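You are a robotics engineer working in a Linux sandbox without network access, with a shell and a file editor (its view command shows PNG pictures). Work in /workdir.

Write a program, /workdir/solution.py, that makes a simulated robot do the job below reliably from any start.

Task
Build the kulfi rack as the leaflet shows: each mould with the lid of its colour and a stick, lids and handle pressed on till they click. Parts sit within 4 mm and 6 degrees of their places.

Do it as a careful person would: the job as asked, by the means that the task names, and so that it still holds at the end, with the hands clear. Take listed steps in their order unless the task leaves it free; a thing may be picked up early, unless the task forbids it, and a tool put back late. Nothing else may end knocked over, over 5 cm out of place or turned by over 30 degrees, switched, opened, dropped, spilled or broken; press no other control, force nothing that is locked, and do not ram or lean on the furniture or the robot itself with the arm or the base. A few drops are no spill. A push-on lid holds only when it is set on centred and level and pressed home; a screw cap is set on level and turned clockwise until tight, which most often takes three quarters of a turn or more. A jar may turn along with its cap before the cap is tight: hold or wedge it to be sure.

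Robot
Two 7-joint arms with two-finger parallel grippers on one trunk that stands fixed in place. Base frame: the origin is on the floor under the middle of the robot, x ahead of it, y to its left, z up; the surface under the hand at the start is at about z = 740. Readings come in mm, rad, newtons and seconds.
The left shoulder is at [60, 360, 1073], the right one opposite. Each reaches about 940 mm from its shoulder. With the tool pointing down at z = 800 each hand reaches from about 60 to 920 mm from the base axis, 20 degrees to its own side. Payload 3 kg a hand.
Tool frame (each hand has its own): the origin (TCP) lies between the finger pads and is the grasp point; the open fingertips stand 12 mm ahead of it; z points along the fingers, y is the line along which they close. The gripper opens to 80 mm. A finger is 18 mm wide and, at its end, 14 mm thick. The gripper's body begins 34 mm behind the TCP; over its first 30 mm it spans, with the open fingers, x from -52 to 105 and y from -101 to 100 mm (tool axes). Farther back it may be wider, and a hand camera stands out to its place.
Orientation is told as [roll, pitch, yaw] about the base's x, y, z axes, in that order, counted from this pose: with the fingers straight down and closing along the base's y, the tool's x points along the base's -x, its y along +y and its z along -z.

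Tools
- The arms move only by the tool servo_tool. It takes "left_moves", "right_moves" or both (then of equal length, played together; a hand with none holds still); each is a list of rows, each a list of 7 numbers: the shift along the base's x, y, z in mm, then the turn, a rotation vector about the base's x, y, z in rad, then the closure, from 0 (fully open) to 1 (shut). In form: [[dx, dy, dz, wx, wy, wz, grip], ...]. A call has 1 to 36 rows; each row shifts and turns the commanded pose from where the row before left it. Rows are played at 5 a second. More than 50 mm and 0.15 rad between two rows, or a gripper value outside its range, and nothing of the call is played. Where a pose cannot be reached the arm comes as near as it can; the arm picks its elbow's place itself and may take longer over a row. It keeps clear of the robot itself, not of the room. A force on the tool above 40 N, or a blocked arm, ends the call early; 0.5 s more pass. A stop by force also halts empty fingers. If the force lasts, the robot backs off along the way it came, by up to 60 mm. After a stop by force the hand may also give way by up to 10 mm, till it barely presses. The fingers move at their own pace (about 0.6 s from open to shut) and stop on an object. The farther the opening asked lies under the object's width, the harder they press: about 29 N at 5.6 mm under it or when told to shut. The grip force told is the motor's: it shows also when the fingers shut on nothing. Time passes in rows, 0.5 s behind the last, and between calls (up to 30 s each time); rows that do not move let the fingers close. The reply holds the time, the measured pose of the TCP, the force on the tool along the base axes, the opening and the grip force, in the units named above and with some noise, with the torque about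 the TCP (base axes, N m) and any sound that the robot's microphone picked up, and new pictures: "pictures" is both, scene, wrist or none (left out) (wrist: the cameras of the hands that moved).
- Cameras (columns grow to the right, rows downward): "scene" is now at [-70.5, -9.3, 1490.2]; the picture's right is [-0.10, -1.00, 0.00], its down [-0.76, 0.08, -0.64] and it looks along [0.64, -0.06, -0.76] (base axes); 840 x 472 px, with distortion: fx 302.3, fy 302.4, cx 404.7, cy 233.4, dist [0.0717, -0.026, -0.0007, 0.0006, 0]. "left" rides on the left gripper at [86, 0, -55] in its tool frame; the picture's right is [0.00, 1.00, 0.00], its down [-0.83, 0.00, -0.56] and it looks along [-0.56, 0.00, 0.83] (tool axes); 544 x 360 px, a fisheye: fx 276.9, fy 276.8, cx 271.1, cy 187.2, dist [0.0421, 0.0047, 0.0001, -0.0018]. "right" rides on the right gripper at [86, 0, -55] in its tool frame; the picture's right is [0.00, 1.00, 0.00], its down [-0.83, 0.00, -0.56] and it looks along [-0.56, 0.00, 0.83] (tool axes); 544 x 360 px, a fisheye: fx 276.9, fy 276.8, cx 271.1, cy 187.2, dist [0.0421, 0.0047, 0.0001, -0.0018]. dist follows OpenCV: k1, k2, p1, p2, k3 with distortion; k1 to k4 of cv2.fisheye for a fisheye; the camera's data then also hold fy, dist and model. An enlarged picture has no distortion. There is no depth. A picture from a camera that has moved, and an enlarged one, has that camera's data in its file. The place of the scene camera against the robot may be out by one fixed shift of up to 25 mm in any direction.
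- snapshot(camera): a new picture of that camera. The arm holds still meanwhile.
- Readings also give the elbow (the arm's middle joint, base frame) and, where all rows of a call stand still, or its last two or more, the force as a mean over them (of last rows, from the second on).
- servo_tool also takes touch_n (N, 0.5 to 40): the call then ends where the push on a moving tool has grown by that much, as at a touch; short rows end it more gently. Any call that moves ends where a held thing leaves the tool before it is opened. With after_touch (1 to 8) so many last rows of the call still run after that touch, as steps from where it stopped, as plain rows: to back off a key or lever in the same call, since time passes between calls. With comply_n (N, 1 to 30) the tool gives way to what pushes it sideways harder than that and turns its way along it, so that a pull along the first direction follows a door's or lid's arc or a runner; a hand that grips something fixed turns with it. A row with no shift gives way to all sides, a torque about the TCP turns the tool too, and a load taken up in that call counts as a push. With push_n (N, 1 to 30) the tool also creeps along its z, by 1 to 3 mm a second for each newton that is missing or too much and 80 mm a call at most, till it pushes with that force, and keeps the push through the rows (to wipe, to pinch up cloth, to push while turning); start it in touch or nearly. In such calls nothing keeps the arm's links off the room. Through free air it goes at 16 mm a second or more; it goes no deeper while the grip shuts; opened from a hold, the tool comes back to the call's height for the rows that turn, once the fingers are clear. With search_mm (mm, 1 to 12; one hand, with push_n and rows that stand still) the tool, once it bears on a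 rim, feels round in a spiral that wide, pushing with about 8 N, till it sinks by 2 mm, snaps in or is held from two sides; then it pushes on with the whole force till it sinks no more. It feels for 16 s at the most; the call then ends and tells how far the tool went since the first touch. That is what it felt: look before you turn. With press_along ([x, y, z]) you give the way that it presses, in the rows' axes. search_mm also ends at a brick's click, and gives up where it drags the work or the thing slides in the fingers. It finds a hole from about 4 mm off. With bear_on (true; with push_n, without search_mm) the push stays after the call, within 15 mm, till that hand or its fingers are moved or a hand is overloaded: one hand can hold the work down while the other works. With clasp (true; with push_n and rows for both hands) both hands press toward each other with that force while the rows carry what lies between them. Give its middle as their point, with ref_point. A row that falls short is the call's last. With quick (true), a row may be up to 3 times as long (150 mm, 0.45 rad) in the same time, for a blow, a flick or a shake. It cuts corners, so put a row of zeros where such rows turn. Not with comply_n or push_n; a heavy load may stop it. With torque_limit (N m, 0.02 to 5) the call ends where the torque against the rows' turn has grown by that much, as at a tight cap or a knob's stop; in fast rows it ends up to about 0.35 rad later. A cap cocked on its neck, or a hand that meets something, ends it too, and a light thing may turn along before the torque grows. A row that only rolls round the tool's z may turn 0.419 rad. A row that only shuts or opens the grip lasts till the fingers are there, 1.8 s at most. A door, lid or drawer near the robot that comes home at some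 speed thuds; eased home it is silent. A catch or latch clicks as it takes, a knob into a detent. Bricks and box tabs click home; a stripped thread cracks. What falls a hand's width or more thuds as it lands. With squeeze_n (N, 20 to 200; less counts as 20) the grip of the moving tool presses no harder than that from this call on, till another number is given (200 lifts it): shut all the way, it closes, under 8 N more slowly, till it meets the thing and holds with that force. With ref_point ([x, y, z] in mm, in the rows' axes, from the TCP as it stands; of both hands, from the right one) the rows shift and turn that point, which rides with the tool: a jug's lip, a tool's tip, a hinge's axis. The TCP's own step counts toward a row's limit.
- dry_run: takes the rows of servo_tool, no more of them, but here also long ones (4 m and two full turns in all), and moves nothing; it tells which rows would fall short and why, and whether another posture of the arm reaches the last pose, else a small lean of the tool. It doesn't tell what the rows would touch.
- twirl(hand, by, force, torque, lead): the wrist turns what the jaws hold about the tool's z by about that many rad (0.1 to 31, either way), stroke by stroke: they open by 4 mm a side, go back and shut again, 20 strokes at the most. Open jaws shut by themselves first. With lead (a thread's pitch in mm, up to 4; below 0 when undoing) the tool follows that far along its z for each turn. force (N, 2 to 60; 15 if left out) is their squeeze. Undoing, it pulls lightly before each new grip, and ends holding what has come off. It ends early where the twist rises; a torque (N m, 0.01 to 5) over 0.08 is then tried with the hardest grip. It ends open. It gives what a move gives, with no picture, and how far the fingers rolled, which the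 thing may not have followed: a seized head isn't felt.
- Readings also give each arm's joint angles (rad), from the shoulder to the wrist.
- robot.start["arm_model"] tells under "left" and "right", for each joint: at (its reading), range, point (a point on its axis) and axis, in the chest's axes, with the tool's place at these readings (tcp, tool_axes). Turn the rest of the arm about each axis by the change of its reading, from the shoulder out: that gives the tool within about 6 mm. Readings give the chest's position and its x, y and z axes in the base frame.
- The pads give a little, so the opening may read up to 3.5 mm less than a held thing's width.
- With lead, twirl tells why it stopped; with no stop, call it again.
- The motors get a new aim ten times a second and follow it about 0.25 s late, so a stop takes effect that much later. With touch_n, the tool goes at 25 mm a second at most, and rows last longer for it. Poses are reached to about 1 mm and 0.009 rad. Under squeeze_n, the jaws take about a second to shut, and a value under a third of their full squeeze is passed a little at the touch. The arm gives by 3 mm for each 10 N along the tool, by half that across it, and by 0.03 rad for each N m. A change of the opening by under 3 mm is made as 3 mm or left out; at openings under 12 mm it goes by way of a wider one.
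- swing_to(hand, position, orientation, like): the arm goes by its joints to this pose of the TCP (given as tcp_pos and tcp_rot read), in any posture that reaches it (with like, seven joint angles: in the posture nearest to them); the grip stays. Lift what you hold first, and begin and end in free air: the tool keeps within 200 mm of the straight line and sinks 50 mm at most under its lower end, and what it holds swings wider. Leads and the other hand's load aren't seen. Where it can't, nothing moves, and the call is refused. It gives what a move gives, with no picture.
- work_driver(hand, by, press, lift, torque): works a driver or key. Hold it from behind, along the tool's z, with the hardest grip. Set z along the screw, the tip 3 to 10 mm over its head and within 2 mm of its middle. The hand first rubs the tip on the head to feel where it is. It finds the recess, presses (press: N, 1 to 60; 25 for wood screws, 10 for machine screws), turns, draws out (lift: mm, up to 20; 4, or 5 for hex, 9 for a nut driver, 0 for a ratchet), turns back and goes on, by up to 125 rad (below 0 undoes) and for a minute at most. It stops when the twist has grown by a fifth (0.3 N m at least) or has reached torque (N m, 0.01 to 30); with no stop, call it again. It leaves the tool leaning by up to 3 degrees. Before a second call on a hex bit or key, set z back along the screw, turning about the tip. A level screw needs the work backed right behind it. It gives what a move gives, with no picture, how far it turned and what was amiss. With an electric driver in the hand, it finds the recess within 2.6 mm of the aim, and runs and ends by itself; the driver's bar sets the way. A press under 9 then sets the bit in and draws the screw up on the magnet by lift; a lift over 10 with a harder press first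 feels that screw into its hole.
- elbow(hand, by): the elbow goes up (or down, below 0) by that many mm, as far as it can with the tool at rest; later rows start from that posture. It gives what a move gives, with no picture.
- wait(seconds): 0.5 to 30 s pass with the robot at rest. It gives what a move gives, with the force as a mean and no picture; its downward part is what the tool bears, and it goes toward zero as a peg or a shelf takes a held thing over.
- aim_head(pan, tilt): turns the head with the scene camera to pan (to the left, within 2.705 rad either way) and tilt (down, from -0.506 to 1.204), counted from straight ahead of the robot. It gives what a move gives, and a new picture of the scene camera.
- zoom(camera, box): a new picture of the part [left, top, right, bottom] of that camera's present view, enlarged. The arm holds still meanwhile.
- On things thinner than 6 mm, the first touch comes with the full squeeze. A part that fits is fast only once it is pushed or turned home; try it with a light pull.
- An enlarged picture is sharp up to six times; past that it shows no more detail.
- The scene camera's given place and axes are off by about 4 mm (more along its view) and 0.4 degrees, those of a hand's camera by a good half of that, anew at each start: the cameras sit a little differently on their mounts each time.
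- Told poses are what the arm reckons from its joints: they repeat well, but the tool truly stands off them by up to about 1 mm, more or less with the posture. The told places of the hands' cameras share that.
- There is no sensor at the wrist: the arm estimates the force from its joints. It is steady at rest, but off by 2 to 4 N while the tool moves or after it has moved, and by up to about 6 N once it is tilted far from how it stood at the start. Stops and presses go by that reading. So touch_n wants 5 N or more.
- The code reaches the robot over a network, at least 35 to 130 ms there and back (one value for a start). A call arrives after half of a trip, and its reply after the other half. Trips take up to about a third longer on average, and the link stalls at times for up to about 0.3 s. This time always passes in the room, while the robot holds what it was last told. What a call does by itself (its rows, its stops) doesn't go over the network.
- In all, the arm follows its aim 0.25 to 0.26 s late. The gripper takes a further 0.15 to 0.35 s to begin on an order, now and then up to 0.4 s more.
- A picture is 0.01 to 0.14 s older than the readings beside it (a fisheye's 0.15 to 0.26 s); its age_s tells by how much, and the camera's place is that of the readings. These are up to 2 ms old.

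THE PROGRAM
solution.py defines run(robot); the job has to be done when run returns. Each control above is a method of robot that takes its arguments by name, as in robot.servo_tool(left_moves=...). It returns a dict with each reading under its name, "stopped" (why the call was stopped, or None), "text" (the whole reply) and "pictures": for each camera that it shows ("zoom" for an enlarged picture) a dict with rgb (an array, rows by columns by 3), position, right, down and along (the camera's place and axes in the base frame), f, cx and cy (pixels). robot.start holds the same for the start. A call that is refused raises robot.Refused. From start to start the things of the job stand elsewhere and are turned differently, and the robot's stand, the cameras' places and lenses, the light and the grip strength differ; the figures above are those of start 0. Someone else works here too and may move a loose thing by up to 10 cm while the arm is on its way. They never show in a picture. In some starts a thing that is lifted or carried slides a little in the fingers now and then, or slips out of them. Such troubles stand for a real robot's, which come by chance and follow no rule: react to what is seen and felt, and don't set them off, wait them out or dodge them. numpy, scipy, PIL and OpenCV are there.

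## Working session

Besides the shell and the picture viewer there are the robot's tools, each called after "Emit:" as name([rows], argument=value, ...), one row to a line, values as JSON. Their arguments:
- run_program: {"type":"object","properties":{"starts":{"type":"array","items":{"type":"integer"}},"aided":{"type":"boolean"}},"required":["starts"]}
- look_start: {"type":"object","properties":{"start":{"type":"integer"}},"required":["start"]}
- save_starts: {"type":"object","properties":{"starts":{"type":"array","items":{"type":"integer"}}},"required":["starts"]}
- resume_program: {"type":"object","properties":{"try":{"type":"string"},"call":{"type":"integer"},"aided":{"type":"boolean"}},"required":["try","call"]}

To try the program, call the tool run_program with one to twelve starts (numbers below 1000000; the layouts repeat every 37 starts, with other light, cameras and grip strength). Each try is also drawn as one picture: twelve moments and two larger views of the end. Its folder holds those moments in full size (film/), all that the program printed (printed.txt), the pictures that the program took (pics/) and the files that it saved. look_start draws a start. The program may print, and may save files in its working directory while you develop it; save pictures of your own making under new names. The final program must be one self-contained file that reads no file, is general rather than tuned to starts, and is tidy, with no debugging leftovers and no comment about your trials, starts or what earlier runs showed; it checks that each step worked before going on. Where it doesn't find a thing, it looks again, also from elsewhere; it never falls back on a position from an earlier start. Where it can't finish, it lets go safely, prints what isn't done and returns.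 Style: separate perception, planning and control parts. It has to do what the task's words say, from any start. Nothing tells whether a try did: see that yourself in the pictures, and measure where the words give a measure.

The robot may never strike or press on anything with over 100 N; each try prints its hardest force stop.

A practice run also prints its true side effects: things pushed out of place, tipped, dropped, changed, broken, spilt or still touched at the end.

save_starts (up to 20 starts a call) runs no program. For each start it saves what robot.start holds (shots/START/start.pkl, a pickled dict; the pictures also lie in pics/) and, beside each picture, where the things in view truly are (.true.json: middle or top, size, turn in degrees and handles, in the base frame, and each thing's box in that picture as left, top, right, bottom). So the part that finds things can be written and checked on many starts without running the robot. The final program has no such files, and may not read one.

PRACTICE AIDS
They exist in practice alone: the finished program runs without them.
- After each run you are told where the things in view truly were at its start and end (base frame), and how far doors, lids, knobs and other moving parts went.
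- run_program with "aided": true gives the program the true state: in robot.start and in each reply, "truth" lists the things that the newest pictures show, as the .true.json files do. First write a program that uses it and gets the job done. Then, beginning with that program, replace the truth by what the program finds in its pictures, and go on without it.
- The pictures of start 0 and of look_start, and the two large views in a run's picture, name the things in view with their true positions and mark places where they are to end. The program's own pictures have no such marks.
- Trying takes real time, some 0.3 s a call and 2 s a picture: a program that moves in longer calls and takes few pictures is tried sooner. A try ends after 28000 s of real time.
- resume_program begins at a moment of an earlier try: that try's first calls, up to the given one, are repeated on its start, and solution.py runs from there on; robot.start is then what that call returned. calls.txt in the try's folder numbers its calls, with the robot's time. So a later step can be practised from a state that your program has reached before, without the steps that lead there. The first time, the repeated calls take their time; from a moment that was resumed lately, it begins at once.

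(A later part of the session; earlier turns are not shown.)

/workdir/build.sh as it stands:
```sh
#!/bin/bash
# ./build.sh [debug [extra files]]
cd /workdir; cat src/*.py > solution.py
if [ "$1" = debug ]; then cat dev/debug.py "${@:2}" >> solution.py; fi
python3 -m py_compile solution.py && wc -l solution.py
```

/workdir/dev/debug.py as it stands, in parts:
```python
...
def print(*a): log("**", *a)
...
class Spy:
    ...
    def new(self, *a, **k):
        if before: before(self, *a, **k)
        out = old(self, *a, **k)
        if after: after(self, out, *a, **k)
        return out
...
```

Emit:
run_program(starts=[141], aided=true)

```text
start 141: the program ran to its end; ended at 825 s after 422 calls; force stops 0; side effects: none; picture: runs/038_start141/film.png
truly, at the start (base frame, mm): kulfi rack base middle [699.0, -13.0, 753.0], turned -137.0 degrees; rack post middle [633.0, -255.0, 782.0], turned -112.0 degrees; rack post middle [606.0, -321.0, 782.0], turned -112.0 degrees; holed deck middle [606.0, 80.0, 762.0], turned -135.0 degrees; orange kulfi mould middle [799.0, 282.0, 782.0], turned 82.0 degrees; bamboo stick middle [677.0, -253.0, 810.0], turned -112.0 degrees; green kulfi mould middle [827.0, 128.0, 782.0], turned 97.0 degrees; bamboo stick middle [663.0, -286.0, 810.0], turned -112.0 degrees; pink kulfi mould middle [894.0, 195.0, 782.0], turned 171.0 degrees; bamboo stick middle [650.0, -320.0, 810.0], turned -112.0 degrees; purple kulfi mould middle [743.0, 227.0, 782.0], turned -173.0 degrees; bamboo stick middle [636.0, -353.0, 810.0], turned -112.0 degrees; orange mould lid middle [415.0, -120.0, 749.0], turned 92.0 degrees; green mould lid middle [450.0, -21.0, 749.0], turned 41.0 degrees; pink mould lid middle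 [548.0, -214.0, 749.0], turned 45.0 degrees; purple mould lid middle [537.0, -136.0, 749.0], turned -46.0 degrees
truly, at the end (base frame, mm): kulfi rack base middle [699.0, -13.0, 753.0], turned -137.0 degrees; rack post middle [788.0, 71.0, 784.0], turned 8.0 degrees; rack post middle [611.0, -97.0, 784.0], turned -39.0 degrees; holed deck middle [699.0, -14.0, 800.0], turned 43.0 degrees; orange kulfi mould middle [759.0, 42.0, 792.0], turned 66.0 degrees; bamboo stick middle [759.0, 41.0, 817.0], turned -111.0 degrees; green kulfi mould middle [718.0, 5.0, 792.0], turned 176.0 degrees; bamboo stick middle [719.0, 5.0, 817.0], turned -108.0 degrees; pink kulfi mould middle [680.0, -33.0, 792.0], turned -98.0 degrees; bamboo stick middle [640.0, -69.0, 817.0], turned -110.0 degrees; purple kulfi mould middle [640.0, -70.0, 792.0], turned 162.0 degrees; bamboo stick middle [680.0, -33.0, 817.0], turned -110.0 degrees; orange mould lid middle [759.0, 42.0, 837.0], turned 44.0 degrees; green mould lid middle [718.0, 5.0, 837.0], turned 41.0 degrees; pink mould lid middle [680.0, -33.0, 837.0], turned 47.0 degrees; purple mould lid middle [640.0, -70.0, 837.0], turned -50.0 degrees
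  299 ** orange mould: the orange mould slipped out of the fingers
  300 ** locate orange mould [797.8 283.6 828.9]
  318 ** located orange mould True [798.9 281.5 782.8] lean 0
  825 ** The rack is built.
```

```bash
cd /workdir; ./build.sh; python3 - <<'E'
from PIL import Image, ImageDraw
import glob,os
fs=sorted(glob.glob(f'runs/037_start141/pics/*.png'),key=lambda f:int(os.path.basename(f).split('_')[0]))
fs=[f for f in fs if 425<=int(os.path.basename(f).split('_')[0])<=545]
print(len(fs))
W=214
m=Image.new('RGB',(7*W,((len(fs)+6)//7)*W))
for i,f in enumerate(fs):
    im=Image.open(f).convert('RGB'); im.thumbnail((W,W))
    m.paste(im,((i%7)*W,(i//7)*W)); ImageDraw.Draw(m).text(((i%7)*W+4,(i//7)*W+4),os.path.basename(f)[:-4],fill=(255,255,0))
m.save('/tmp/m.png')
E
```

```text
2813 solution.py
24
```

View /tmp/m.png

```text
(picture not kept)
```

```bash
cd /workdir; cat src/g_handle.py
```

```text
# ======================================================================================
# Handling parts
# ======================================================================================

# Where a stick is tried, off the middle of its hole: along the pads and across them.
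DABS = [(0, 0), (3.5, 0), (-3.5, 0), (0, 3.5), (0, -3.5), (7, 0), (-7, 0)]


@contextlib.contextmanager
def trying(name):
    """Tells of a setback and goes on, unless the held part is gone."""
    try:
        yield
    except Slip:
        raise
    except Setback as why:
        print(f"{name}: {why}")


class Handler:
    """Takes parts, carries them and sets them down, and checks each move by sight and by touch."""

    def __init__(self, crew, observer):
        self.crew, self.observer, self.world = crew, observer, crew.world

    # ------------------------------------------------------------ taking

    def pick(self, plan):
        """Measures a thing from close by, takes it as planned and lifts it clear."""
        arm, thing, grip = self.crew.take(plan.side), plan.thing, plan.grip
        arm.opening = max(grip.opening, 50)
        self.crew.travel(way_in(thing, plan.pick)[1])
        self.observer.sight(thing, 8 if thing.carrier else 13)
        spun = replace(KINDS[thing.shape], spins=plan.pick.spin[None])
        reach = next(plan_picks(arm.side, spun, grip, thing.pose, self.crew.obstacles(thing)), None)
        if reach is None:
            raise Setback(f"the fingers have no room at the {thing.name}")
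        self.crew.check_room(reach.tool)
        try:
            self.reach_in(thing, grip, reach)
            arm.grasp(thing, grip, reach.spin)
        except Setback:
            thing.miss()
            raise
        way = reach.way if reach.way[2] > 0.9 else UP
        arm.way_out = way, shifted(reach.tool, (48 if way is UP else SWEEP) * way)
        arm.withdraw()

    def reach_in(self, thing, grip, reach):
        """Brings the open fingers round a thing; round a thin one, they feel for the table."""
        arm, entry = self.crew.arm, way_in(thing, reach)[0]
        arm.opening = grip.opening
        arm.go_to(entry)
        arm.way_out = reach.way, entry
        if arm.close_in(reach.tool, touch=10, step=5, way=reach.way):
            arm.move(shifted(arm.pose, 0.7 * reach.way), step=5)
        elif plane_gaps(reach.tool, grip.opening)[0] < 1:
            arm.feel_for_table(reach.tool)
        else:
            arm.go_to(reach.tool, within=0.8)
        if (arm.ahead_of(reach.tool, reach.way) > 3
                and grip.bite(np.linalg.inv(thing.pose @ reach.spin) @ arm.pose) < 1):
            raise Setback(f"the fingers met something on the way to the {thing.name}")

    def hand_over(self):
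        """Passes the held part to the other hand, which takes it from its top."""
        giver, taker, part = self.crew.arm, self.crew.other, self.crew.arm.part
        self.crew.untwist()
        self.observer.look_at_hold()
        for give, take, grip in at_most(30, plan_handovers(giver.side, giver.load, giver.grip)):
            entry = take @ make_pose((0, 0, -SWEEP))
            if self.crew.can_travel(give) and taker.reaches([entry, take]):
                break
        else:
            raise Setback("the hands can't meet")
        self.crew.travel(give)
        giver.go_to(give)
        rest, part.pose = upright(*part.middle[:2], TABLE), giver.carried.pose
        try:
            taker.opening = grip.opening
            taker.go_to(entry)
            taker.way_out = -take[:3, 2], entry
            taker.close_in(take, touch=10, step=5, way=-take[:3, 2])
            taker.go_to(take)
            taker.grasp(part, grip, np.eye(4))
            giver.let_go(rest)
            giver.way_out = -give[:3, 2], give @ make_pose((0, 0, -SWEEP))
            giver.withdraw()
        finally:
            part.pose = rest
            self.crew.separate()

    # ------------------------------------------------------------ raking

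    def rake(self, thing):
        """Gives a thing a push with the held stick and looks where it went; tells if it could."""
        arm = self.crew.arm
        for stroke, *_ in at_most(6, Raking(self.world, thing, arm.part, arm.side,
                                            arm.hold).series()):
            start = stroke.tool(arm.hold)
            if self.crew.can_travel(raised(start, RAKE_HOVER), start, shifted(start, stroke.shift)):
                break
        else:
            return False
        self.crew.travel(raised(start, RAKE_HOVER))
        self.observer.look_at_hold()
        start = stroke.tool(arm.hold)
        arm.go_to(raised(start, RAKE_HOVER))
        arm.way_out = UP, arm.aim
        try:
            arm.close_in(raised(start, 4), touch=7, step=5)
            arm.feel_for_table(start)
            if arm.ahead_of(start) > 6:
                raise Setback(f"the stick met something on the way to the {thing.name}")
            arm.close_in(shifted(arm.aim, stroke.shift), touch=7, step=1, way=-stroke.way)
            thing.pose = stroke.after.pose
            arm.move(shifted(arm.aim, -4 * stroke.way), step=5)
        finally:
            thing.miss()
        self.observer.find_missing()
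        return True

    # ------------------------------------------------------------ setting down

    def placing(self, goal, hover, spin=None):
        """A reach that brings the held part to a goal, with this spin or the best."""
        arm, kind = self.crew.arm, KINDS[self.crew.arm.part.shape]
        spun = kind if spin is None else replace(kind, spins=spin[None])
        for reach in at_most(8, plan_placings(arm.side, spun, arm.grip, arm.hold, arm.aim, goal,
                                              self.crew.obstacles())):
            if spin is not None or self.crew.can_travel(raised(reach.tool, hover), reach.tool):
                return reach
        raise Setback(f"the {arm.part.name} can't be set there as it is held")

    def put_in(self, seat):
        """Sets the held part in its seat, lets go and checks that it stays there."""
        arm, thing = self.crew.arm, self.crew.arm.part
        for _ in range(3):
            with trying(seat.name):
                arm.withdraw()
                self.observer.find_missing()
                reach = self.hover_over(seat)
                self.insert(seat.kind, reach.tool)
                break
        else:
            raise Setback(f"the {thing.name} is not in")
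        self.release(reach, seat.pose())
        if thing.lost or not thing.is_at(seat.pose()):
            raise Setback(f"the {thing.name} did not stay in its seat")
        seat.part, thing.carrier = thing, seat.bearers[0].carrier or seat.bearers[0]

    def hover_over(self, seat):
        """Holds the part over its seat and measures both; gives the reach that joins them."""
        if not seat.ready:
            raise Setback("what is to bear it is out of place")
        reach = self.placing(seat.pose(), seat.kind.hover)
        self.crew.travel(raised(reach.tool, seat.kind.hover))
        if seat.kind is HANDLES:
            self.observer.look_at_hold()
            self.observer.check_rack()
        else:
            self.observer.line_up(seat.bearers, seat.spots())
        return self.placing(seat.pose(), seat.kind.hover, reach.spin)

    def insert(self, kind, goal):
        """Lowers the held part into its seat, feeling for it if need be, and presses it home."""
        arm = self.crew.arm
        self.crew.check_room(goal)
        arm.go_to(raised(goal, kind.depth + 6), within=0.5)
        arm.way_out, arm.snapped = (UP, raised(goal, kind.hover)), False
        way = self.thread(kind, goal) if kind.shape is STICK else UP
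        if kind.depth < 25 or not arm.close_in(raised(goal, 8), touch=9, step=5, way=way):
            arm.close_in(raised(goal, -4), touch=9, step=2)
        if (arm.ahead_of(goal) > kind.slack and kind.shape is not STICK
                and not (kind.snaps and arm.snapped)):
            arm.feel_for_hole(12)
        if arm.ahead_of(goal) > kind.slack + 0.5 and not (kind.snaps and arm.snapped):
            raise Setback(f"the {arm.part.name} does not go in")
        for force in (20, 27, 33) if kind.snaps else ():
            if not arm.snapped:
                arm.close_in(raised(goal, -4 - 0.35 * force), touch=force, step=1.5)
                arm.move(raised(arm.pose, 0.5), step=5)
        if kind.snaps and not arm.snapped:
            raise Setback(f"the {arm.part.name} does not click")
        arm.move(raised(arm.pose, 0.5), step=5)

    def thread(self, kind, goal):
        """Dabs round a hole till the held stick enters it; gives the way back from the goal.

        A stick would swivel in the fingers if it were dragged along.
        """
        arm, across = self.crew.arm, goal[:3, 1]
        for dab in DABS @ np.array([np.cross(across, UP), across]):
            over = shifted(raised(goal, kind.depth + 6), dab)
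            if dab.any():
                arm.move(raised(arm.aim, -arm.ahead_of(over)), step=5)
                arm.go_to(over, within=0.5)
            if not arm.close_in(raised(over, -18), touch=6, step=2):
                return unit(arm.aim[:3, 3] - goal[:3, 3])
        raise Setback("the stick does not find its hole")

    def release(self, reach, pose):
        """Lets the held part go at this pose, draws back and looks where it is."""
        arm, thing = self.crew.arm, self.crew.arm.part
        arm.let_go(pose)
        entry, lookout = way_in(thing, replace(reach, tool=arm.aim))
        arm.way_out = reach.way, entry
        arm.withdraw()
        arm.move(lookout, step=20)
        if not self.observer.sees_in_place(thing):
            thing.miss()
            self.observer.find_missing()

    def put_down(self, pose):
        """Sets the held part down outside the rack."""
        arm, hover = self.crew.arm, KINDS[self.crew.arm.part.shape].hover
        reach = self.placing(pose, hover)
        self.crew.travel(raised(reach.tool, hover))
        self.observer.look_at_hold()
        reach = self.placing(pose, hover, reach.spin)
        self.crew.check_room(reach.tool)
        arm.go_to(raised(reach.tool, 40))
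        arm.way_out = UP, arm.aim
        if not arm.close_in(raised(reach.tool, 6), touch=9, step=5):
            arm.close_in(raised(reach.tool, -4), touch=7, step=2)
        if arm.ahead_of(reach.tool) > 14:
            raise Setback(f"something is in the way of the {arm.part.name}")
        arm.move(raised(arm.pose, 0.5), step=5)
        self.release(reach, pose)

    def free_hand(self):
        """Draws the working hand back, and puts what it holds where it was or on a free place."""
        arm, thing = self.crew.arm, self.crew.arm.part
        with contextlib.suppress(Setback):
            arm.withdraw()
        if arm.part:
            free = rest_poses(self.world, thing, thing.pose, self.crew.obstacles())
            for pose in [thing.pose, *free[:6]]:
                with contextlib.suppress(Setback):
                    if arm.part:
                        self.put_down(pose)
        if arm.part:
            self.put_back()

    def put_back(self):
        """Lowers the held part where it was taken, by touch alone."""
        arm, thing = self.crew.arm, self.crew.arm.part
        with contextlib.suppress(Setback):
            taken_at = thing.pose @ np.linalg.inv(arm.first_hold)
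            self.crew.travel(raised(taken_at, KINDS[thing.shape].hover))
        if arm.part:
            with contextlib.suppress(Slip):
                arm.close_in(ON_TABLE, touch=8, step=5)
                arm.let_go(arm.carried.pose)
                thing.miss()
        self.crew.rise()
```

```bash
cd /workdir; ls dev; cat src/a_geometry.py
```

```text
bias.py
cal.json
debug.py
dims.py
ed.py
ev.sh
fits.py
g_job_old.py
jt.py
last.py
leaf.json
leaf37.json
lib0.py
lib1.py
real.pkl
rect.py
refit.py
scene.json
src_v1
src_v26
src_v30
src_v33
src_v37
stats.py
t10.py
t11.py
t12.py
t13.py
t14.py
t15.py
t16.py
t17.py
t18.py
t19.py
t2.py
t20.py
t21.py
t22.py
t23.py
t24.py
t25.py
t26.py
t27.py
t28.py
t29.py
t3.py
t30.py
t31.py
t32.py
t33.py
t34.py
t35.py
t36.py
t37.py
t38.py
t39.py
t4.py
t40.py
t41.py
t42.py
t43.py
t44.py
t45.py
t46.py
t47.py
t48.py
t49.py
t5.py
t50.py
t51.py
t52.py
t6.py
t7.py
t8.py
t9.py
t_cal.py
util.py
w.py
x_35.py
x_drop.py
x_dry.py
x_flip.py
x_lie.py
x_meet.py
x_post.py
x_room.py
x_skip.py
"""Builds the kulfi rack: posts, deck, moulds, lids, sticks and handle, in the leaflet's order.

The file has these parts: geometry (shapes of the parts and of the hand), perception (finding and
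measuring parts in pictures), planning (choosing arm, grip and way), control (moving the arms),
keeping track of the things (where to look, and when), handling parts, and the job itself.
Lengths are in mm and angles in rad; poses are 4 x 4 matrices.
"""
import contextlib
import copy
import functools
import heapq
import itertools
from collections import Counter
from dataclasses import dataclass, replace

import cv2
import numpy as np
from scipy import ndimage
from scipy.optimize import least_squares
from scipy.spatial import ConvexHull, cKDTree
from scipy.spatial.transform import Rotation

# ======================================================================================
# Geometry
# ======================================================================================

TABLE = 740.0
UP = np.array([0.0, 0.0, 1.0])
DEG = np.pi / 180


def make_pose(position=(0, 0, 0), turn=(0, 0, 0)):
    """The pose with this position and this rotation vector."""
    pose = np.eye(4)
    pose[:3, :3] = Rotation.from_rotvec(turn).as_matrix()
    pose[:3, 3] = position
    return pose


def upright(x, y, z, yaw=0.0):
    return make_pose((x, y, z), (0, 0, yaw))


def shifted(pose, shift):
    return make_pose(shift) @ pose


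def raised(pose, height):
    return shifted(pose, height * UP)


def facing_away(pose):
    """The pose of a symmetric long part in which its y points away from the robot."""
    return pose if pose[:2, 1] @ pose[:2, 3] > 0 else pose @ upright(0, 0, 0, np.pi)


def carry(pose, points):
    """Points given in the frame of a pose, as seen from outside."""
    return np.asarray(points, float) @ pose[:3, :3].T + pose[:3, 3]


def inside_frame(pose, points):
    """Points given from outside, as seen in the frame of a pose."""
    return (np.asarray(points, float) - pose[:3, 3]) @ pose[:3, :3]


def yaw_of(pose):
    return np.arctan2(pose[1, 0], pose[0, 0])


def lean_of(pose):
    return np.arccos(np.clip(pose[2, 2], -1, 1))


def wrap(angle):
    return (angle + np.pi) % (2 * np.pi) - np.pi


def unit(vectors):
    return vectors / (np.linalg.norm(vectors, axis=-1, keepdims=True) + 1e-9)


def dot(first, second):
    return (first * second).sum(-1)


def spread(xs, ys, zs):
    return np.array(list(itertools.product(xs, ys, zs)), float)


def circle(radius, z, spacing, centre=(0, 0)):
    """Points and tangents round a level circle."""
    a = np.linspace(0, 2 * np.pi, max(14, int(2 * np.pi * radius / spacing)), endpoint=False)
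    points = np.c_[centre[0] + radius * np.cos(a), centre[1] + radius * np.sin(a), a * 0 + z]
    return points, np.c_[-np.sin(a), np.cos(a), a * 0]


def segment(start, end, spacing):
    """Points and tangents along a straight line, without its ends."""
    start, along = np.asarray(start, float), np.subtract(end, start)
    count = max(2, int(np.linalg.norm(along) / spacing))
    steps = (np.arange(count)[:, None] + 0.5) / count
    return start + steps * along, np.tile(unit(along), (count, 1))


class Lathe:
    """A solid of revolution. Wall and bore are lists of (z, radius); rims show as edges."""

    def __init__(self, wall, rims=(), bore=None, at=(0, 0, 0), turn=(0, 0, 0), outline=True):
        self.wall, self.rims, self.outline = np.array(wall, float), rims, outline
        self.bore = None if bore is None else np.array(bore, float)
        self.pose = make_pose(at, turn)

    def curves(self, eye, spacing):
        found = [circle(r, z, spacing) for z, r in self.rims]
        bearing, distance = np.arctan2(eye[1], eye[0]), np.hypot(eye[0], eye[1]) + 1e-6
        for (z0, r0), (z1, r1) in zip(self.wall, self.wall[1:]):
            if not self.outline or z1 - z0 < 4:
                continue
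            cosine = (r0 + (r1 - r0) * (eye[2] - z0) / (z1 - z0)) / distance
            if abs(cosine) < 0.95:
                for a in bearing + np.array([-1, 1]) * np.arccos(cosine):
                    c, s = np.cos(a), np.sin(a)
                    found.append(segment((r0 * c, r0 * s, z0), (r1 * c, r1 * s, z1), spacing))
        return found

    def contains(self, points):
        radius, z = np.hypot(points[..., 0], points[..., 1]), points[..., 2]
        within = (z > self.wall[0, 0] + 0.1) & (z < self.wall[-1, 0] - 0.1)
        within &= radius < np.interp(z, *self.wall.T) - 0.1
        if self.bore is not None:
            within &= radius > np.interp(z, *self.bore.T) + 0.1
        return within

    def balls(self):
        low, high = self.wall[0, 0], self.wall[-1, 0]
        levels = np.linspace(low + 1, high - 1, int((high - low) / 9) + 2)
        found = []
        for z, r in zip(levels, np.interp(levels, *self.wall.T)):
            if r < 5:
                found.append([[0, 0, z, r]])
            else:
                ring = circle(r - 1, z, 9)[0][::1 if r > 10 else 2]
                found.append(np.c_[ring, np.ones(len(ring))])
        return np.vstack(found)


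class Plate:
    """A flat box from z = 0 up. Holes are (x, radius) along its middle line."""

    def __init__(self, size, corner=0, holes=(), at=(0, 0, 0), turn=(0, 0, 0), underside=True):
        self.half, self.top = np.array(size[:2]) / 2, size[2]
        self.levels = (0, self.top) if underside else (self.top,)
        self.corner, self.holes, self.pose = corner, holes, make_pose(at, turn)

    def curves(self, eye, spacing):
        (a, b), c = self.half, self.corner
        found = []
        for z in self.levels:
            found += [circle(r, z, spacing, (x, 0)) for x, r in self.holes]
            for s in (-1, 1):
                found.append(segment((c - a, s * b, z), (a - c, s * b, z), 2 * spacing))
                found.append(segment((s * a, c - b, z), (s * a, b - c, z), spacing))
        return found

    def contains(self, points):
        x, y, z = np.moveaxis(points, -1, 0)
        within = (abs(x) < self.half[0] - 0.1) & (abs(y) < self.half[1] - 0.1)
        within &= (z > 0.1) & (z < self.top - 0.1)
        for centre, radius in self.holes:
            within &= np.hypot(x - centre, y) > radius + 0.1
        return within

    def balls(self):
        spacing = np.clip(self.half[1] / 8, 9, 30)
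        x, y = np.meshgrid(*[np.linspace(-h, h, int(2 * h / spacing) + 2) for h in self.half])
        top = np.c_[x.ravel(), y.ravel(), np.full(x.size, self.top - 0.5)]
        return np.c_[top, np.full(x.size, 0.5)][self.contains(top * (0.99, 0.99, 1))]


class Shape:
    """A part made of solids. Its edges are sampled at the given spacing.

    The marks are points in it that show a paint (none: the part's own colour) from any side.
    """

    def __init__(self, solids, spacing, marks=(), paint=""):
        self.solids, self.spacing, self.marks, self.paint = solids, spacing, marks, paint
        clouds = [(solid.pose, solid.balls()) for solid in solids]
        self.balls = np.vstack([np.c_[carry(pose, b[:, :3]), b[:, 3]] for pose, b in clouds])
        self.middle = (self.balls[:, :3].min(0) + self.balls[:, :3].max(0)) / 2
        self.radius = np.linalg.norm(self.balls[:, :3] - self.middle, axis=1).max() + 5
        self.round = len(solids) == 1 and isinstance(solids[0], Lathe)

    def edges(self, eye):
        """Points and tangents of the edges as seen from the eye, hidden ones included."""
        points, tangents = [], []
        for solid in self.solids:
            for along, tangent in solid.curves(inside_frame(solid.pose, eye), self.spacing):
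                points.append(carry(solid.pose, along))
                tangents.append(tangent @ solid.pose[:3, :3].T)
        return np.vstack(points), np.vstack(tangents)

    def contains(self, points):
        return np.any([s.contains(inside_frame(s.pose, points)) for s in self.solids], axis=0)


PIN_PLACES = (-122.0, 122.0)
MOULD_PLACES = {"orange": -81.0, "green": -27.0, "pink": 27.0, "purple": 81.0}
POST_STANDS = spread((-36, 36), [0], [8])
STICK_STANDS = spread((-54, -18, 18, 54), [40], [8])
DECK_STAND, HANDLE_STAND = (0, 0, 20), (0, 45.5, 9)
BAR_HEIGHT = 103.5
LEAFLET_LEAN = 29 * DEG

BASE = Shape(
    [Plate((275.7, 83.8, 9), corner=14, at=(0, 0, 0.8))]
    + [Lathe([(10, 11), (26.2, 11)], [(26.2, 11), (26.2, 7.8), (24.5, 6.4)], at=(x, 0, 0),
             bore=[(24.5, 6.4), (26.2, 7.8)]) for x in PIN_PLACES], 2.5,
    spread((-100, 0, 100), (-30, 30), [6]), "pale")
POST = Shape([Lathe([(0, 4.8), (1.5, 6), (17, 6), (17.01, 8.9), (48.2, 8.9), (48.21, 4), (64, 4),
                     (68, 1.5)], [(1.2, 5.7), (17, 8.9), (48.2, 8.9)])], 1.5,
             spread((-4, 4), (-4, 4), (26, 35, 44)), "black")
DECK = Shape([Plate((272.3, 54, 4.7), at=(0, 0, 0.3), holes=[(x, 4.8) for x in PIN_PLACES]
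                    + [(x, 19.5) for x in MOULD_PLACES.values()])], 3,
             spread((-108, -54, 0, 54, 108), (-19, 19), [3]), "pale")
MOULD = Shape([Lathe(
    [(0, 14.2), (58.2, 18.9), (58.3, 19.55), (75.1, 21), (75.2, 20.3), (85.2, 21.05)],
    [(0.7, 14.25), (58.3, 19.55), (75.1, 21), (85.2, 21.05), (85.2, 20.15), (77.7, 20.1)],
    bore=[(77.2, -1), (77.3, 20.15), (85.2, 20.15)])], 2.5, circle(15, 68, 9)[0])
LID = Shape([Lathe([(0, 24), (11, 24), (11.01, 7.5), (19, 7.5)],
                   [(0, 24), (11, 24), (19, 7.5), (17, 3)], bore=[(17, 3), (19, 5)])], 2,
            circle(17, 5, 9)[0])
STICK_WALL = [(0, 1.6), (1.5, 2.5), (123.5, 2.5), (125, 1.6)]
STICK = Shape([Lathe(STICK_WALL, STICK_WALL)], 6, spread([0], [0], range(8, 120, 10)), "straw")
HANDLE = Shape(
    [Lathe([(0, 8.9), (22, 8.9), (22.01, 3), (92, 3)], [(0, 8.9), (22, 8.9)], at=(x, 0, 0))
     for x in PIN_PLACES]
    + [Lathe([(0, 7.8), (42, 7.8), (45, 5.8), (45.01, 3), (115, 3)], [(45, 5.8), (45, 3.05)],
             at=(0, 0, BAR_HEIGHT), turn=(0, side * np.pi / 2, 0)) for side in (-1, 1)], 2.5,
    np.vstack([spread((-36, -12, 12, 36), [0], [BAR_HEIGHT]), spread(PIN_PLACES, [0], (7, 15))]),
    "red")
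HOLDER = Shape(
    [Plate((150, 76, 8), corner=8, at=(0, 19, 0))]
    + [Lathe([(0, 8), (35, 8)], [(35, 8)], at=stand) for stand in STICK_STANDS]
    + [Lathe([(0, 10), (10, 10)], [(10, 10)], at=stand) for stand in POST_STANDS], 3)
TRAY = Shape(
    [Plate((278, 90, 8), corner=6, at=(0, 18, 0))]
    + [Plate((8, 58, 12), at=(x, 1, 8)) for x in (-54, 54)]
    + [Lathe([(8, 4), (21, 4)], [(21, 4)], at=(x, HANDLE_STAND[1], 0)) for x in PIN_PLACES], 3)
LEAFLET = Shape([Plate((420, 300, 8), turn=(np.pi / 2 - LEAFLET_LEAN, 0, 0), underside=False,
                       at=carry(make_pose(turn=(-LEAFLET_LEAN, 0, 0)), (0, 8, 150)))], 8)
LEAFLET_PROP = Shape([Plate((420, 265, 2), at=(0, 165, 131), turn=(-1.43, 0, 0))], 50)


@dataclass(eq=False)
class Thing:
    """Something on the table, with the pose where it was last seen.

    The carrier is the thing that it sits in. If it is missing, lost_at tells where to look first.
    """
    name: str
    shape: Shape
    pose: np.ndarray
    colour: str = ""
    carrier: "Thing" = None
    lost_at: np.ndarray = None

    @property
    def middle(self):
        return carry(self.pose, self.shape.middle)

    @property
    def points(self):
        return carry(self.pose, self.shape.balls[:, :3])

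    @property
    def lost(self):
        return self.lost_at is not None or (self.carrier is not None and self.carrier.lost)

    @property
    def is_loose(self):
        """Whether it stands by itself and belongs to what may be moved."""
        return self.carrier is None and self.shape not in (TRAY, LEAFLET, LEAFLET_PROP)

    def miss(self):
        """Takes note that it is not where it was; what it sits in may have been moved."""
        for thing in filter(None, (self, self.carrier)):
            thing.lost_at = thing.middle

    def is_at(self, pose):
        """Whether this pose is its own, as nearly as a picture tells."""
        off = carry(pose, self.shape.middle) - self.middle
        axes = abs(dot(pose[:3, :3].T, self.pose[:3, :3].T))[[2] if self.shape.round else [0, 2]]
        return np.hypot(*off[:2]) < 7.5 and abs(off[2]) < 4.5 and axes.min() > np.cos(6 * DEG)

    def balls(self):
        return np.c_[self.points, self.shape.balls[:, 3]]

    def contains(self, points):
        near = np.linalg.norm(points - self.middle, axis=-1) < self.shape.radius
        near[near] = self.shape.contains(inside_frame(self.pose, points[near]))
        return near


class World:
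    """The things on the table, the part of it that belongs to the job, and the wall behind it.

    The wall's pose has its z pointing into the room.
    """

    def __init__(self):
        self.things = []
        self.borders = None
        self.wall = make_pose((0, 0, -1000))

    def add(self, *fields, **more):
        self.things.append(Thing(*fields, **more))
        return self.things[-1]

    def all_of(self, shape, colour=""):
        return [thing for thing in self.things if thing.shape is shape and thing.colour == colour]

    def others(self, *left_out):
        return [thing for thing in self.things if thing not in left_out]

    def riders(self, carrier):
        return [thing for thing in self.things if thing.carrier is carrier]

    def blockers(self, *left_out):
        """The things that may hide something from a camera."""
        return [thing for thing in self.others(*left_out)
                if not thing.lost and thing.shape is not LEAFLET_PROP]

    def loose_near(self, places, *left_out):
        return [thing for thing in self.others(*left_out) if thing.is_loose
                and np.linalg.norm((thing.middle - places)[:, :2], axis=1).min() < 110]

    def assembly(self, carrier):
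        """A thing and all that sits in it, as one thing."""
        if not self.riders(carrier):
            return carrier
        solids = list(carrier.shape.solids)
        for rider in self.riders(carrier):
            for solid in map(copy.copy, rider.shape.solids if rider.lost_at is None else ()):
                solid.pose = np.linalg.inv(carrier.pose) @ rider.pose @ solid.pose
                solids.append(solid)
        shape = carrier.shape
        return replace(carrier, shape=Shape(solids, shape.spacing, shape.marks, shape.paint))

    def move(self, thing, pose):
        """Takes note of where a thing was seen; what sits in it goes along."""
        for rider in self.riders(thing):
            rider.pose = pose @ np.linalg.inv(thing.pose) @ rider.pose
        thing.pose, thing.lost_at = pose, None

    def shift(self, by):
        for thing in self.things:
            thing.pose = shifted(thing.pose, by)
        self.borders[:, 2] -= self.borders[:, :2] @ by[:2]
        self.wall = shifted(self.wall, by)

    def mark_out(self):
        """Takes the ground that the job's things stand on as the place where it may work."""
        points = np.vstack([thing.points for thing in self.blockers()])
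        self.borders = ConvexHull(points[points[:, 2] < TABLE + 30, :2]).equations

    def overhang(self, points):
        """How far each point lies outside that place."""
        return (points[..., :2] @ self.borders[:, :2].T + self.borders[:, 2]).max(-1)

    def grid(self, centre, spacing):
        """Points all over that place and round it, the nearest to the centre first."""
        steps = spacing * np.arange(-5, 6)
        points = spread(steps, steps, [0]) + centre
        points = points[self.overhang(points) < 0.7 * spacing]
        return points[np.argsort(np.linalg.norm(points - centre, axis=1))]


# The hand as boxes in the tool frame, each given by two corners.
HAND_BODY = np.array([
    [(-22, -102, -104), (22, 102, -35)], [(-32, -50, -104), (32, 50, -60)],
    [(-53, -18, -86), (-20, 18, -44)], [(20, -18, -90), (111, 18, -46)],
    [(-30, -88, -145), (30, 88, -104)], [(-48, -48, -290), (48, 48, -104)]], float)


def finger_boxes(gap):
    inner = gap / 2
    one = np.array([[(-9, inner, -8), (9, inner + 15, 12)],
                    [(-10, inner + 1, -36), (10, inner + 26, -8)]])
    other = one.copy()
    other[:, :, 1] = -one[:, ::-1, 1]
    return np.vstack([one, other])


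def box_distance(boxes, points):
    """Distance of each point from the nearest box; below zero inside."""
    over = abs(points[..., None, :] - boxes.mean(1)) - (boxes[:, 1] - boxes[:, 0]) / 2
    return (np.linalg.norm(np.maximum(over, 0), axis=-1) + np.minimum(over.max(-1), 0)).min(-1)


@dataclass
class Fingers:
    """The fingers of a hand, as something that hides parts from a camera."""
    pose: np.ndarray
    gap: float

    def contains(self, points):
        near = np.linalg.norm(points - self.pose[:3, 3], axis=-1) < 80
        local = inside_frame(self.pose, points[near])
        near[near] = box_distance(finger_boxes(self.gap), local) < 0
        return near
```

```bash
cd /workdir; cat src/e_control.py; sed -n 312,435p src/d_plan.py
```

```text
# ======================================================================================
# Control
# ======================================================================================

ROWS_PER_CALL = 36
FULL_OPENING = 80.0
EASY_JOINTS = [0.0, -0.2, 0.0, 2.3, 0.0, 1.0, 0.0]


class Setback(Exception):
    """Something did not go as planned; the step can be tried again."""


class Slip(Setback):
    """The held part has left the fingers."""


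def call(robot, control, **arguments):
    try:
        return getattr(robot, control)(**arguments)
    except robot.Refused as why:
        raise Setback(f"{control} was refused: {why}") from why


def row_between(start, goal, closure):
    turn = Rotation.from_matrix(goal[:3, :3] @ start[:3, :3].T).as_rotvec()
    return [float(value) for value in (*(goal[:3, 3] - start[:3, 3]), *turn, closure)]


def zoom_box(view, points, margin, square):
    """The part of the view's picture that lies round these points."""
    size = np.array(view.rgb.shape[1::-1])
    pixels = np.clip(view.project(points), 0, size)
    pad = margin * view.scale(points)[:, None]
    low, high = (pixels - pad).min(0), (pixels + pad).max(0)
    half = np.clip((high - low).max() if square else high - low, 90, size) / 2
    centre = np.clip((low + high) / 2, half, size - half)
    return [int(round(value)) for value in (*(centre - half), *(centre + half))]


class Head:
    """The scene camera. The shift mends its told place."""

    def __init__(self, robot):
        self.robot, self.shift = robot, np.zeros(3)
        self.picture = robot.start["pictures"]["scene"]

    def view(self, picture):
        view = View(picture)
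        view.pose = shifted(view.told, self.shift)
        return view

    def turn(self, by):
        pan, tilt = self.robot.start["head pan, tilt"]
        self.picture = call(self.robot, "aim_head", pan=pan + by, tilt=tilt)["pictures"]["scene"]
        return self.view(self.picture)

    def look(self, points):
        box = zoom_box(self.view(self.picture), points, 0, square=False)
        return self.view(call(self.robot, "zoom", camera="scene", box=box)["pictures"]["zoom"])


class Arm:
    """One arm with its gripper and its camera.

    The aim is the commanded pose. The hold is the pose of the held part in the tool's frame; the
    first hold is what it was as the part was taken. Among the parts, the hand has a way out: a
    direction, and a pose up to which to follow it.
    """

    def __init__(self, robot, side):
        self.robot, self.side = robot, side
        self.part = self.grip = self.hold = self.first_hold = self.way_out = None
        self.read(robot.start)
        self.aim, self.opening, self.snapped = self.pose, FULL_OPENING, False
        self.picture = robot.start["pictures"][side]
        self.mount = np.linalg.inv(self.pose) @ View(self.picture).told
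        self.correction = np.eye(4)

    @property
    def load(self):
        return self.part and replace(self.part, pose=self.hold)

    @property
    def carried(self):
        return self.part and replace(self.part, pose=self.pose @ self.hold)

    @property
    def twisted(self):
        return abs(self.joints[2]) > 75 * DEG or abs(self.joints[4]) > 120 * DEG

    def forearm(self):
        """Points along the middle of the forearm and its bulge, as the joints stand now."""
        model, hinges = self.robot.start["arm_model"][self.side], []
        link = make_pose(self.robot.start["chest position"])
        for point, axis, turn in zip(np.array(model["point"]), np.array(model["axis"]),
                                     np.subtract(self.joints, model["at"])):
            hinges.append((carry(link, point), link[:3, :3] @ axis))
            link = link @ make_pose(point, turn * axis) @ make_pose(-point)
        (elbow, _), _, (wrist, across) = hinges[3:6]
        return np.vstack([wrist - WRIST_BULGE * across, np.linspace(wrist, elbow, 8)])

    def read(self, reply):
        turn = Rotation.from_euler("xyz", reply[self.side + "_tcp_rot"]).as_rotvec()
        self.pose = make_pose(reply[self.side + "_tcp_pos"], turn) @ FINGERS_DOWN
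        self.gap = reply[self.side + "_finger_gap"]
        self.joints = reply[self.side + "_joint angles"]

    def rows(self, poses):
        closure = 1 - self.opening / FULL_OPENING
        rows = [row_between(a, b, closure) for a, b in zip([self.aim, *poses], poses)]
        return {self.side + "_moves": rows}

    def legs(self, corners, length, turn, gently=False):
        return [pose for start, goal in zip([self.aim, *corners], corners)
                for pose in in_steps(self.side, start, goal, length, turn, gently)]

    def play(self, poses, **options):
        """Commands these poses one after the other; tells why it stopped early, if it did."""
        for first in range(0, len(poses), ROWS_PER_CALL):
            chunk = poses[first:first + ROWS_PER_CALL]
            reply = call(self.robot, "servo_tool", **self.rows(chunk), **options)
            self.read(reply)
            stopped = reply["stopped"]
            self.aim = self.pose if stopped or "push_n" in options else chunk[-1]
            self.snapped |= any(line.startswith("heard") and "snap" in line
                                for line in reply["text"].splitlines())
            self.check_grip(stopped or "")
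            if stopped:
                return stopped
        return None

    def check_grip(self, stopped):
        if self.part and (self.gap < 0.8 * self.grip.width - 1 or "left the tool" in stopped):
            self.part.lost_at = self.carried.middle
            name, self.part, self.opening = self.part.name, None, self.grip.opening
            raise Slip(f"the {name} slipped out of the fingers")

    def move(self, *corners, step):
        """Moves through free air; gives how far the arm then is from its aim."""
        stopped = self.play(self.legs(corners, step, step / 320, gently=True) + [corners[-1]])
        if stopped:
            raise Setback(f"the {self.side} arm was stopped: {stopped}")
        miss = np.linalg.norm(self.pose[:3, 3] - self.aim[:3, 3])
        self.aim, = between(self.side, self.aim, self.pose, [1.0 if miss > 1.5 else 0.3])
        return miss

    def go_to(self, goal, within=1.0):
        """Moves straight to a pose and corrects what is left, sideways above all."""
        for _ in range(3):
            self.move(goal, step=20)
            miss = self.pose[:3, 3] - goal[:3, 3]
            if np.linalg.norm(miss * (1, 1, 0.4)) < within:
                return
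        if np.linalg.norm(miss) > 3:
            raise Setback(f"the {self.side} arm falls short of its goal")

    def ahead_of(self, pose, way=UP):
        """How far the tool stands from a pose, counted along a way."""
        return (self.pose[:3, 3] - pose[:3, 3]) @ way

    def close_in(self, goal, touch, step, way=UP):
        """Goes against a way till it is level with the goal or bears with that force."""
        length = (self.aim[:3, 3] - goal[:3, 3]) @ way
        depths = np.linspace(0, length, int(max(length, 0) / step) + 2)[1:]
        return self.play([shifted(self.aim, -depth * way) for depth in depths], touch_n=touch)

    def feel_for_table(self, goal):
        """Goes down to a little under the goal or till it touches, and rises just clear."""
        self.close_in(raised(goal, -4), touch=6, step=1)
        self.move(raised(self.pose, 0.7), step=5)

    def feel_for_hole(self, push):
        """Feels round in a spiral till the held part sinks."""
        self.play([self.aim] * 3, push_n=push, search_mm=4, press_along=[0, 0, -1])

    def withdraw(self):
        """Leaves by the way out."""
        if self.way_out:
            way, end = self.way_out
            self.move(shifted(self.aim, max(-self.ahead_of(end, way), 0) * way), step=13)
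            self.way_out = None

    def set_fingers(self, opening):
        self.opening = opening
        self.play([self.aim] * 3)

    def grasp(self, thing, grip, spin):
        """Shuts the fingers on a thing, which draws it to the middle between them."""
        self.set_fingers(0)
        if abs(self.gap - grip.width) > min(4, grip.width / 2):
            gap = self.gap
            self.set_fingers(grip.opening)
            raise Setback(f"the fingers closed to {gap:.0f} mm, not on the {thing.name}")
        self.part, self.grip, self.hold = thing, grip, np.linalg.inv(self.pose) @ thing.pose
        self.hold[1, 3] -= min(carry(self.hold @ spin, grip.line), key=np.linalg.norm)[1]
        self.first_hold, thing.carrier = self.hold, None

    def let_go(self, pose):
        """Opens the fingers; the part is expected to come to rest at this pose."""
        self.part.pose, self.part = pose, None
        self.set_fingers(self.grip.opening)

    def swing(self, position):
        """Swings to a place, fingers down, and into an easy posture."""
        self.read(call(self.robot, "swing_to", hand=self.side, position=position,
                       orientation=[0, 0, 0], like=EASY_JOINTS))
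        self.aim = self.pose

    def reaches(self, corners):
        """Whether the arm can follow a way, as far as a dry run tells."""
        length = 80
        while len(poses := self.legs(corners, length, length / 250)) > ROWS_PER_CALL:
            length *= 1.2
        return "short" not in call(self.robot, "dry_run", **self.rows(poses))["text"]

    def view(self, picture):
        return View(picture, self.correction, [Fingers(self.pose, self.gap)])

    def outlook(self):
        """The camera as it stands now, with no new picture."""
        view = self.view(self.picture)
        view.pose = self.pose @ self.mount @ self.correction
        return view

    def look(self, points=None, margin=8):
        """An enlarged picture of these points, or the whole picture."""
        if points is None:
            return self.view(call(self.robot, "snapshot", camera=self.side)["pictures"][self.side])
        box = zoom_box(self.outlook(), points, margin, square=True)
        return self.view(call(self.robot, "zoom", camera=self.side, box=box)["pictures"]["zoom"])


def parking(side):
    return make_pose((360, 460 * SIDES[side], 1400)) @ FINGERS_DOWN


class Crew:
    """Both arms. One works at a time, while the other waits out of its way."""

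    def __init__(self, robot, world):
        self.world = world
        self.arms = {side: Arm(robot, side) for side in SIDES}
        self.arm = self.arms["left"]

    @property
    def other(self):
        return self.arms[OTHER[self.arm.side]]

    def obstacles(self, thing=None):
        return Obstacles(self.world, thing, self.arm.part)

    def route(self, start, goal, load=None, thing=None):
        """The corners of a clear way for the working arm, with a thing as its load or without."""
        return plan_route(self.arm.side, start, goal, self.obstacles(thing),
                          max(self.arm.opening, self.arm.gap), load or self.arm.load)

    def travel(self, goal):
        """Takes the working hand to a pose; with no load, it arrives in an easy posture."""
        arm = self.arm
        arm.withdraw()
        miss = arm.move(*self.route(arm.aim, goal), step=28 if arm.part else 42)
        if arm.twisted and not arm.part:
            self.untwist()
            miss = arm.move(*self.route(arm.aim, goal), step=42)
        if miss > 8:
            raise Setback(f"the {arm.side} arm falls short of its goal")

    def can_travel(self, goal, *beyond):
        return self.arm.reaches([*self.route(self.arm.aim, goal), *beyond])

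    def check_room(self, goal):
        """Makes sure that the forearm, as the arm has set it, stays clear up to a near pose."""
        points = self.arm.forearm() + goal[:3, 3] - self.arm.pose[:3, 3]
        if self.obstacles().gaps(points).min() < ARM_RADIUS:
            raise Setback(f"the {self.arm.side} forearm has no room")

    def rise(self):
        """Lifts the working hand above all things."""
        self.arm.withdraw()
        self.arm.move(raised(self.arm.aim, max(1130 - self.arm.aim[2, 3], 0)), step=42)

    def untwist(self):
        """Swings the working arm into an easy posture, in the free air before the robot."""
        arm, place = self.arm, [450, 220 * SIDES[self.arm.side], 1140]
        self.rise()
        arm.move(shifted(arm.aim, place - arm.aim[:3, 3]), step=42)
        with contextlib.suppress(Setback):
            arm.swing(place)

    def park(self):
        """Takes the working arm out of the way."""
        arm, goal = self.arm, parking(self.arm.side)
        if np.linalg.norm(arm.pose[:3, 3] - goal[:3, 3]) > 20:
            arm.withdraw()
            if arm.twisted or not self.can_travel(goal):
                self.untwist()
            self.travel(goal)

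    def clear_view(self):
        """Parks both arms, high over things that are not known yet."""
        for arm in self.arms.values():
            self.arm = arm
            self.rise()
            self.park()

    def separate(self):
        """Parks both arms after they have met; the one that holds a part goes on working."""
        try:
            for arm in (self.other, self.arm):
                self.arm = arm
                self.park()
        finally:
            self.arm = max(self.arms.values(), key=lambda arm: arm.part is not None)

    def take(self, side):
        """Makes the arm of this side the working one."""
        if side != self.arm.side:
            self.park()
            self.arm = self.arms[side]
        if self.arm.twisted and not self.arm.part:
            self.untwist()
        return self.arm


                          np.arange(-35, 36, 3.5), slants=True, cost=abs(x) / 3)],
    spins(180), [DECK_FLAT], depth=18, hover=50)
MOULDS = Kind(
    MOULD,
    grips_on_axis(MOULD, 36, 0, 58, 35, 58, BY_THE_FOOT, passes=True, cost=10)
    + grips_on_axis(MOULD, 74, 60, 85, 41, 62, FROM_THE_TOP, shallow=8)
    + grips_on_axis(MOULD, 74, 60, 85, 41, 62, FROM_THE_SIDE, shallow=8, cost=LAST_RESORT),
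    spins(7.5), [MOULD_STANDING, MOULD_LYING], depth=53, hover=85)
LIDS = Kind(
    LID,
    grips_on_axis(LID, 6, 0, 11, 47, 64, range(-119, 120, 7))
    + grips_on_axis(LID, 6, 0, 11, 47, 64, range(152, 209, 7), passes=True),
    spins(7.5), [LID_FLAT], depth=8, hover=50, slack=4, snaps=True)
STICKS = Kind(
    STICK,
    grips_on_axis(STICK, 117, 0, 125, STICK_WIDTH, 22)
    + grips_on_axis(STICK, 75, 0, 125, STICK_WIDTH, 22, range(-91, 92, 14), cost=25),
    np.vstack([spins(7.5), spins(7.5) @ make_pose((0, 0, 125), (np.pi, 0, 0))]),
    [STICK_LYING], depth=91, hover=125, slack=8)
HANDLES = Kind(
    HANDLE,
    grips_on(HANDLE, upright(0, 0, BAR_HEIGHT), BAR, 15.3, 36, (-14, -7, 0, 7, 14), (-24, 24))
    + grips_on(HANDLE, upright(0, 0, BAR_HEIGHT), BAR, 15.3, 30, (-14, 0, 14),
               (-90, -82, -68, -54, -40, 40, 54, 68, 82, 90))
    + [grip for turn in (-np.pi / 2, np.pi / 2)
       for grip in grips_on(HANDLE, upright(PIN_PLACES[1], 0, 12, turn), SOCKET, 17.6, 34,
                            (-105, -90, -75, 75, 90, 105))],
    spins(180), [HANDLE_STANDING, HANDLE_LYING], depth=14, hover=45, slack=7, snaps=True)
KINDS = {kind.shape: kind for kind in (POSTS, DECKS, MOULDS, LIDS, STICKS, HANDLES)}


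@dataclass
class Reach:
    """A tool pose at a part, the way by which the open hand leaves, and the part's spin."""
    cost: float
    tool: np.ndarray
    way: np.ndarray
    spin: np.ndarray


def way_in(thing, reach):
    """The pose from which a hand closes in on a part, and the one from which it looks first."""
    level = reach.tool[2, 3]
    clear = max(thing.points[:, 2].max() - level, 0) + 22 if reach.way is UP else SWEEP
    entry = shifted(reach.tool, clear * reach.way)
    return entry, raised(entry, max(level + 45 + 0.45 * span_of(thing) - entry[2, 3], 0))


def spun_tools(side, kind, pose, tool_in_part):
    """The tool's poses for all spins of a part at this pose, and their strain, also lifted."""
    tools = pose @ kind.spins @ tool_in_part
    costs = np.maximum(strain(side, tools), strain(side, raised(tools, 90)))
    if kind.shape.round:
        costs[abs(tools[:, 2, 1]) > 0.08] = np.inf
    sight = unit(tools[:, :3, :3] @ HAND_CAMERA + 40 * UP)
    return costs + excess((0.5 - sight[:, 2]) / 0.17), tools


def reach_for(side, grip, obstacles, cost, tool, spin):
    """The reach at this tool pose, by the less crowded of the ways that are open to it."""
    along = -tool[:3, 2]
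    ways = [along] if abs(tool[2, 1]) > 0.45 else [UP, along][:1 + grip.slants]
    costs = [cost + obstacles.crowding(side, tool, grip.opening, way) + 3 * (way is not UP)
             for way in ways]
    return Reach(min(costs), tool, ways[np.argmin(costs)], spin)


def plan_picks(side, kind, grip, pose, obstacles):
    """The reaches that take a part with this grip, the fingers clear of what it rests on."""
    def work_out(cost, tool, spin):
        rise = unit(UP - tool[2, 1] * tool[:3, 1])
        lack = (0.5 if grip.width < 20 else 1.5) - plane_gaps(tool, grip.opening)[0]
        for height in max(lack, 0) / max(rise[2], 0.3) + np.arange(0, 9, 2):
            lifted = shifted(tool, height * rise)
            if obstacles.hand_gaps(lifted, grip.opening)[0] > 2:
                break
        bite = grip.bite(np.linalg.inv(pose @ spin) @ lifted)
        if bite < 0.6:
            return None
        return reach_for(side, grip, obstacles, cost + excess((7 - bite) / 1.7), lifted, spin)

    return best_first(zip(*spun_tools(side, kind, pose, grip.pose), kind.spins), work_out)


def plan_placings(side, kind, grip, hold, start, goal, obstacles):
    """The reaches that bring a part, held so, to its goal from this pose of the tool."""
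    def work_out(cost, tool, spin):
        on_the_way = between(side, raised(start, 80), raised(tool, 60), (0.25, 0.5, 0.75))
        cost += min(strain(side, on_the_way).max(), 60) / 3
        return reach_for(side, grip, obstacles, cost, tool, spin)

    costs, tools = spun_tools(side, kind, goal, np.linalg.inv(hold))
    costs += abs(heading(side, tools) - heading(side, start))
    return best_first(zip(costs, tools, kind.spins), work_out)


@dataclass
class Transfer:
    """A way to take a thing, and to bring it to a goal: its seat, or a place to put it aside."""
    cost: float
    thing: Thing
    side: str
    grip: Grip
    pick: Reach
    goal: np.ndarray = None
    place: Reach = None
    aside: bool = False

    @property
    def hold(self):
        return np.linalg.inv(self.pick.tool) @ self.thing.pose @ self.pick.spin


class Pickup:
    """Plans what can be done with a thing where it is. Grips that failed before cost more."""

    def __init__(self, thing, obstacles, failures):
        self.thing, self.kind = thing, KINDS[thing.shape]
        self.obstacles, self.failures = obstacles, failures
        self.taking = functools.cache(self._taking)
        self.options = [(grip.cost + self.least_strain(side, grip, thing.pose), side, grip)
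                        for side in SIDES for grip in self.kind.grips]

    def least_strain(self, side, grip, pose):
```

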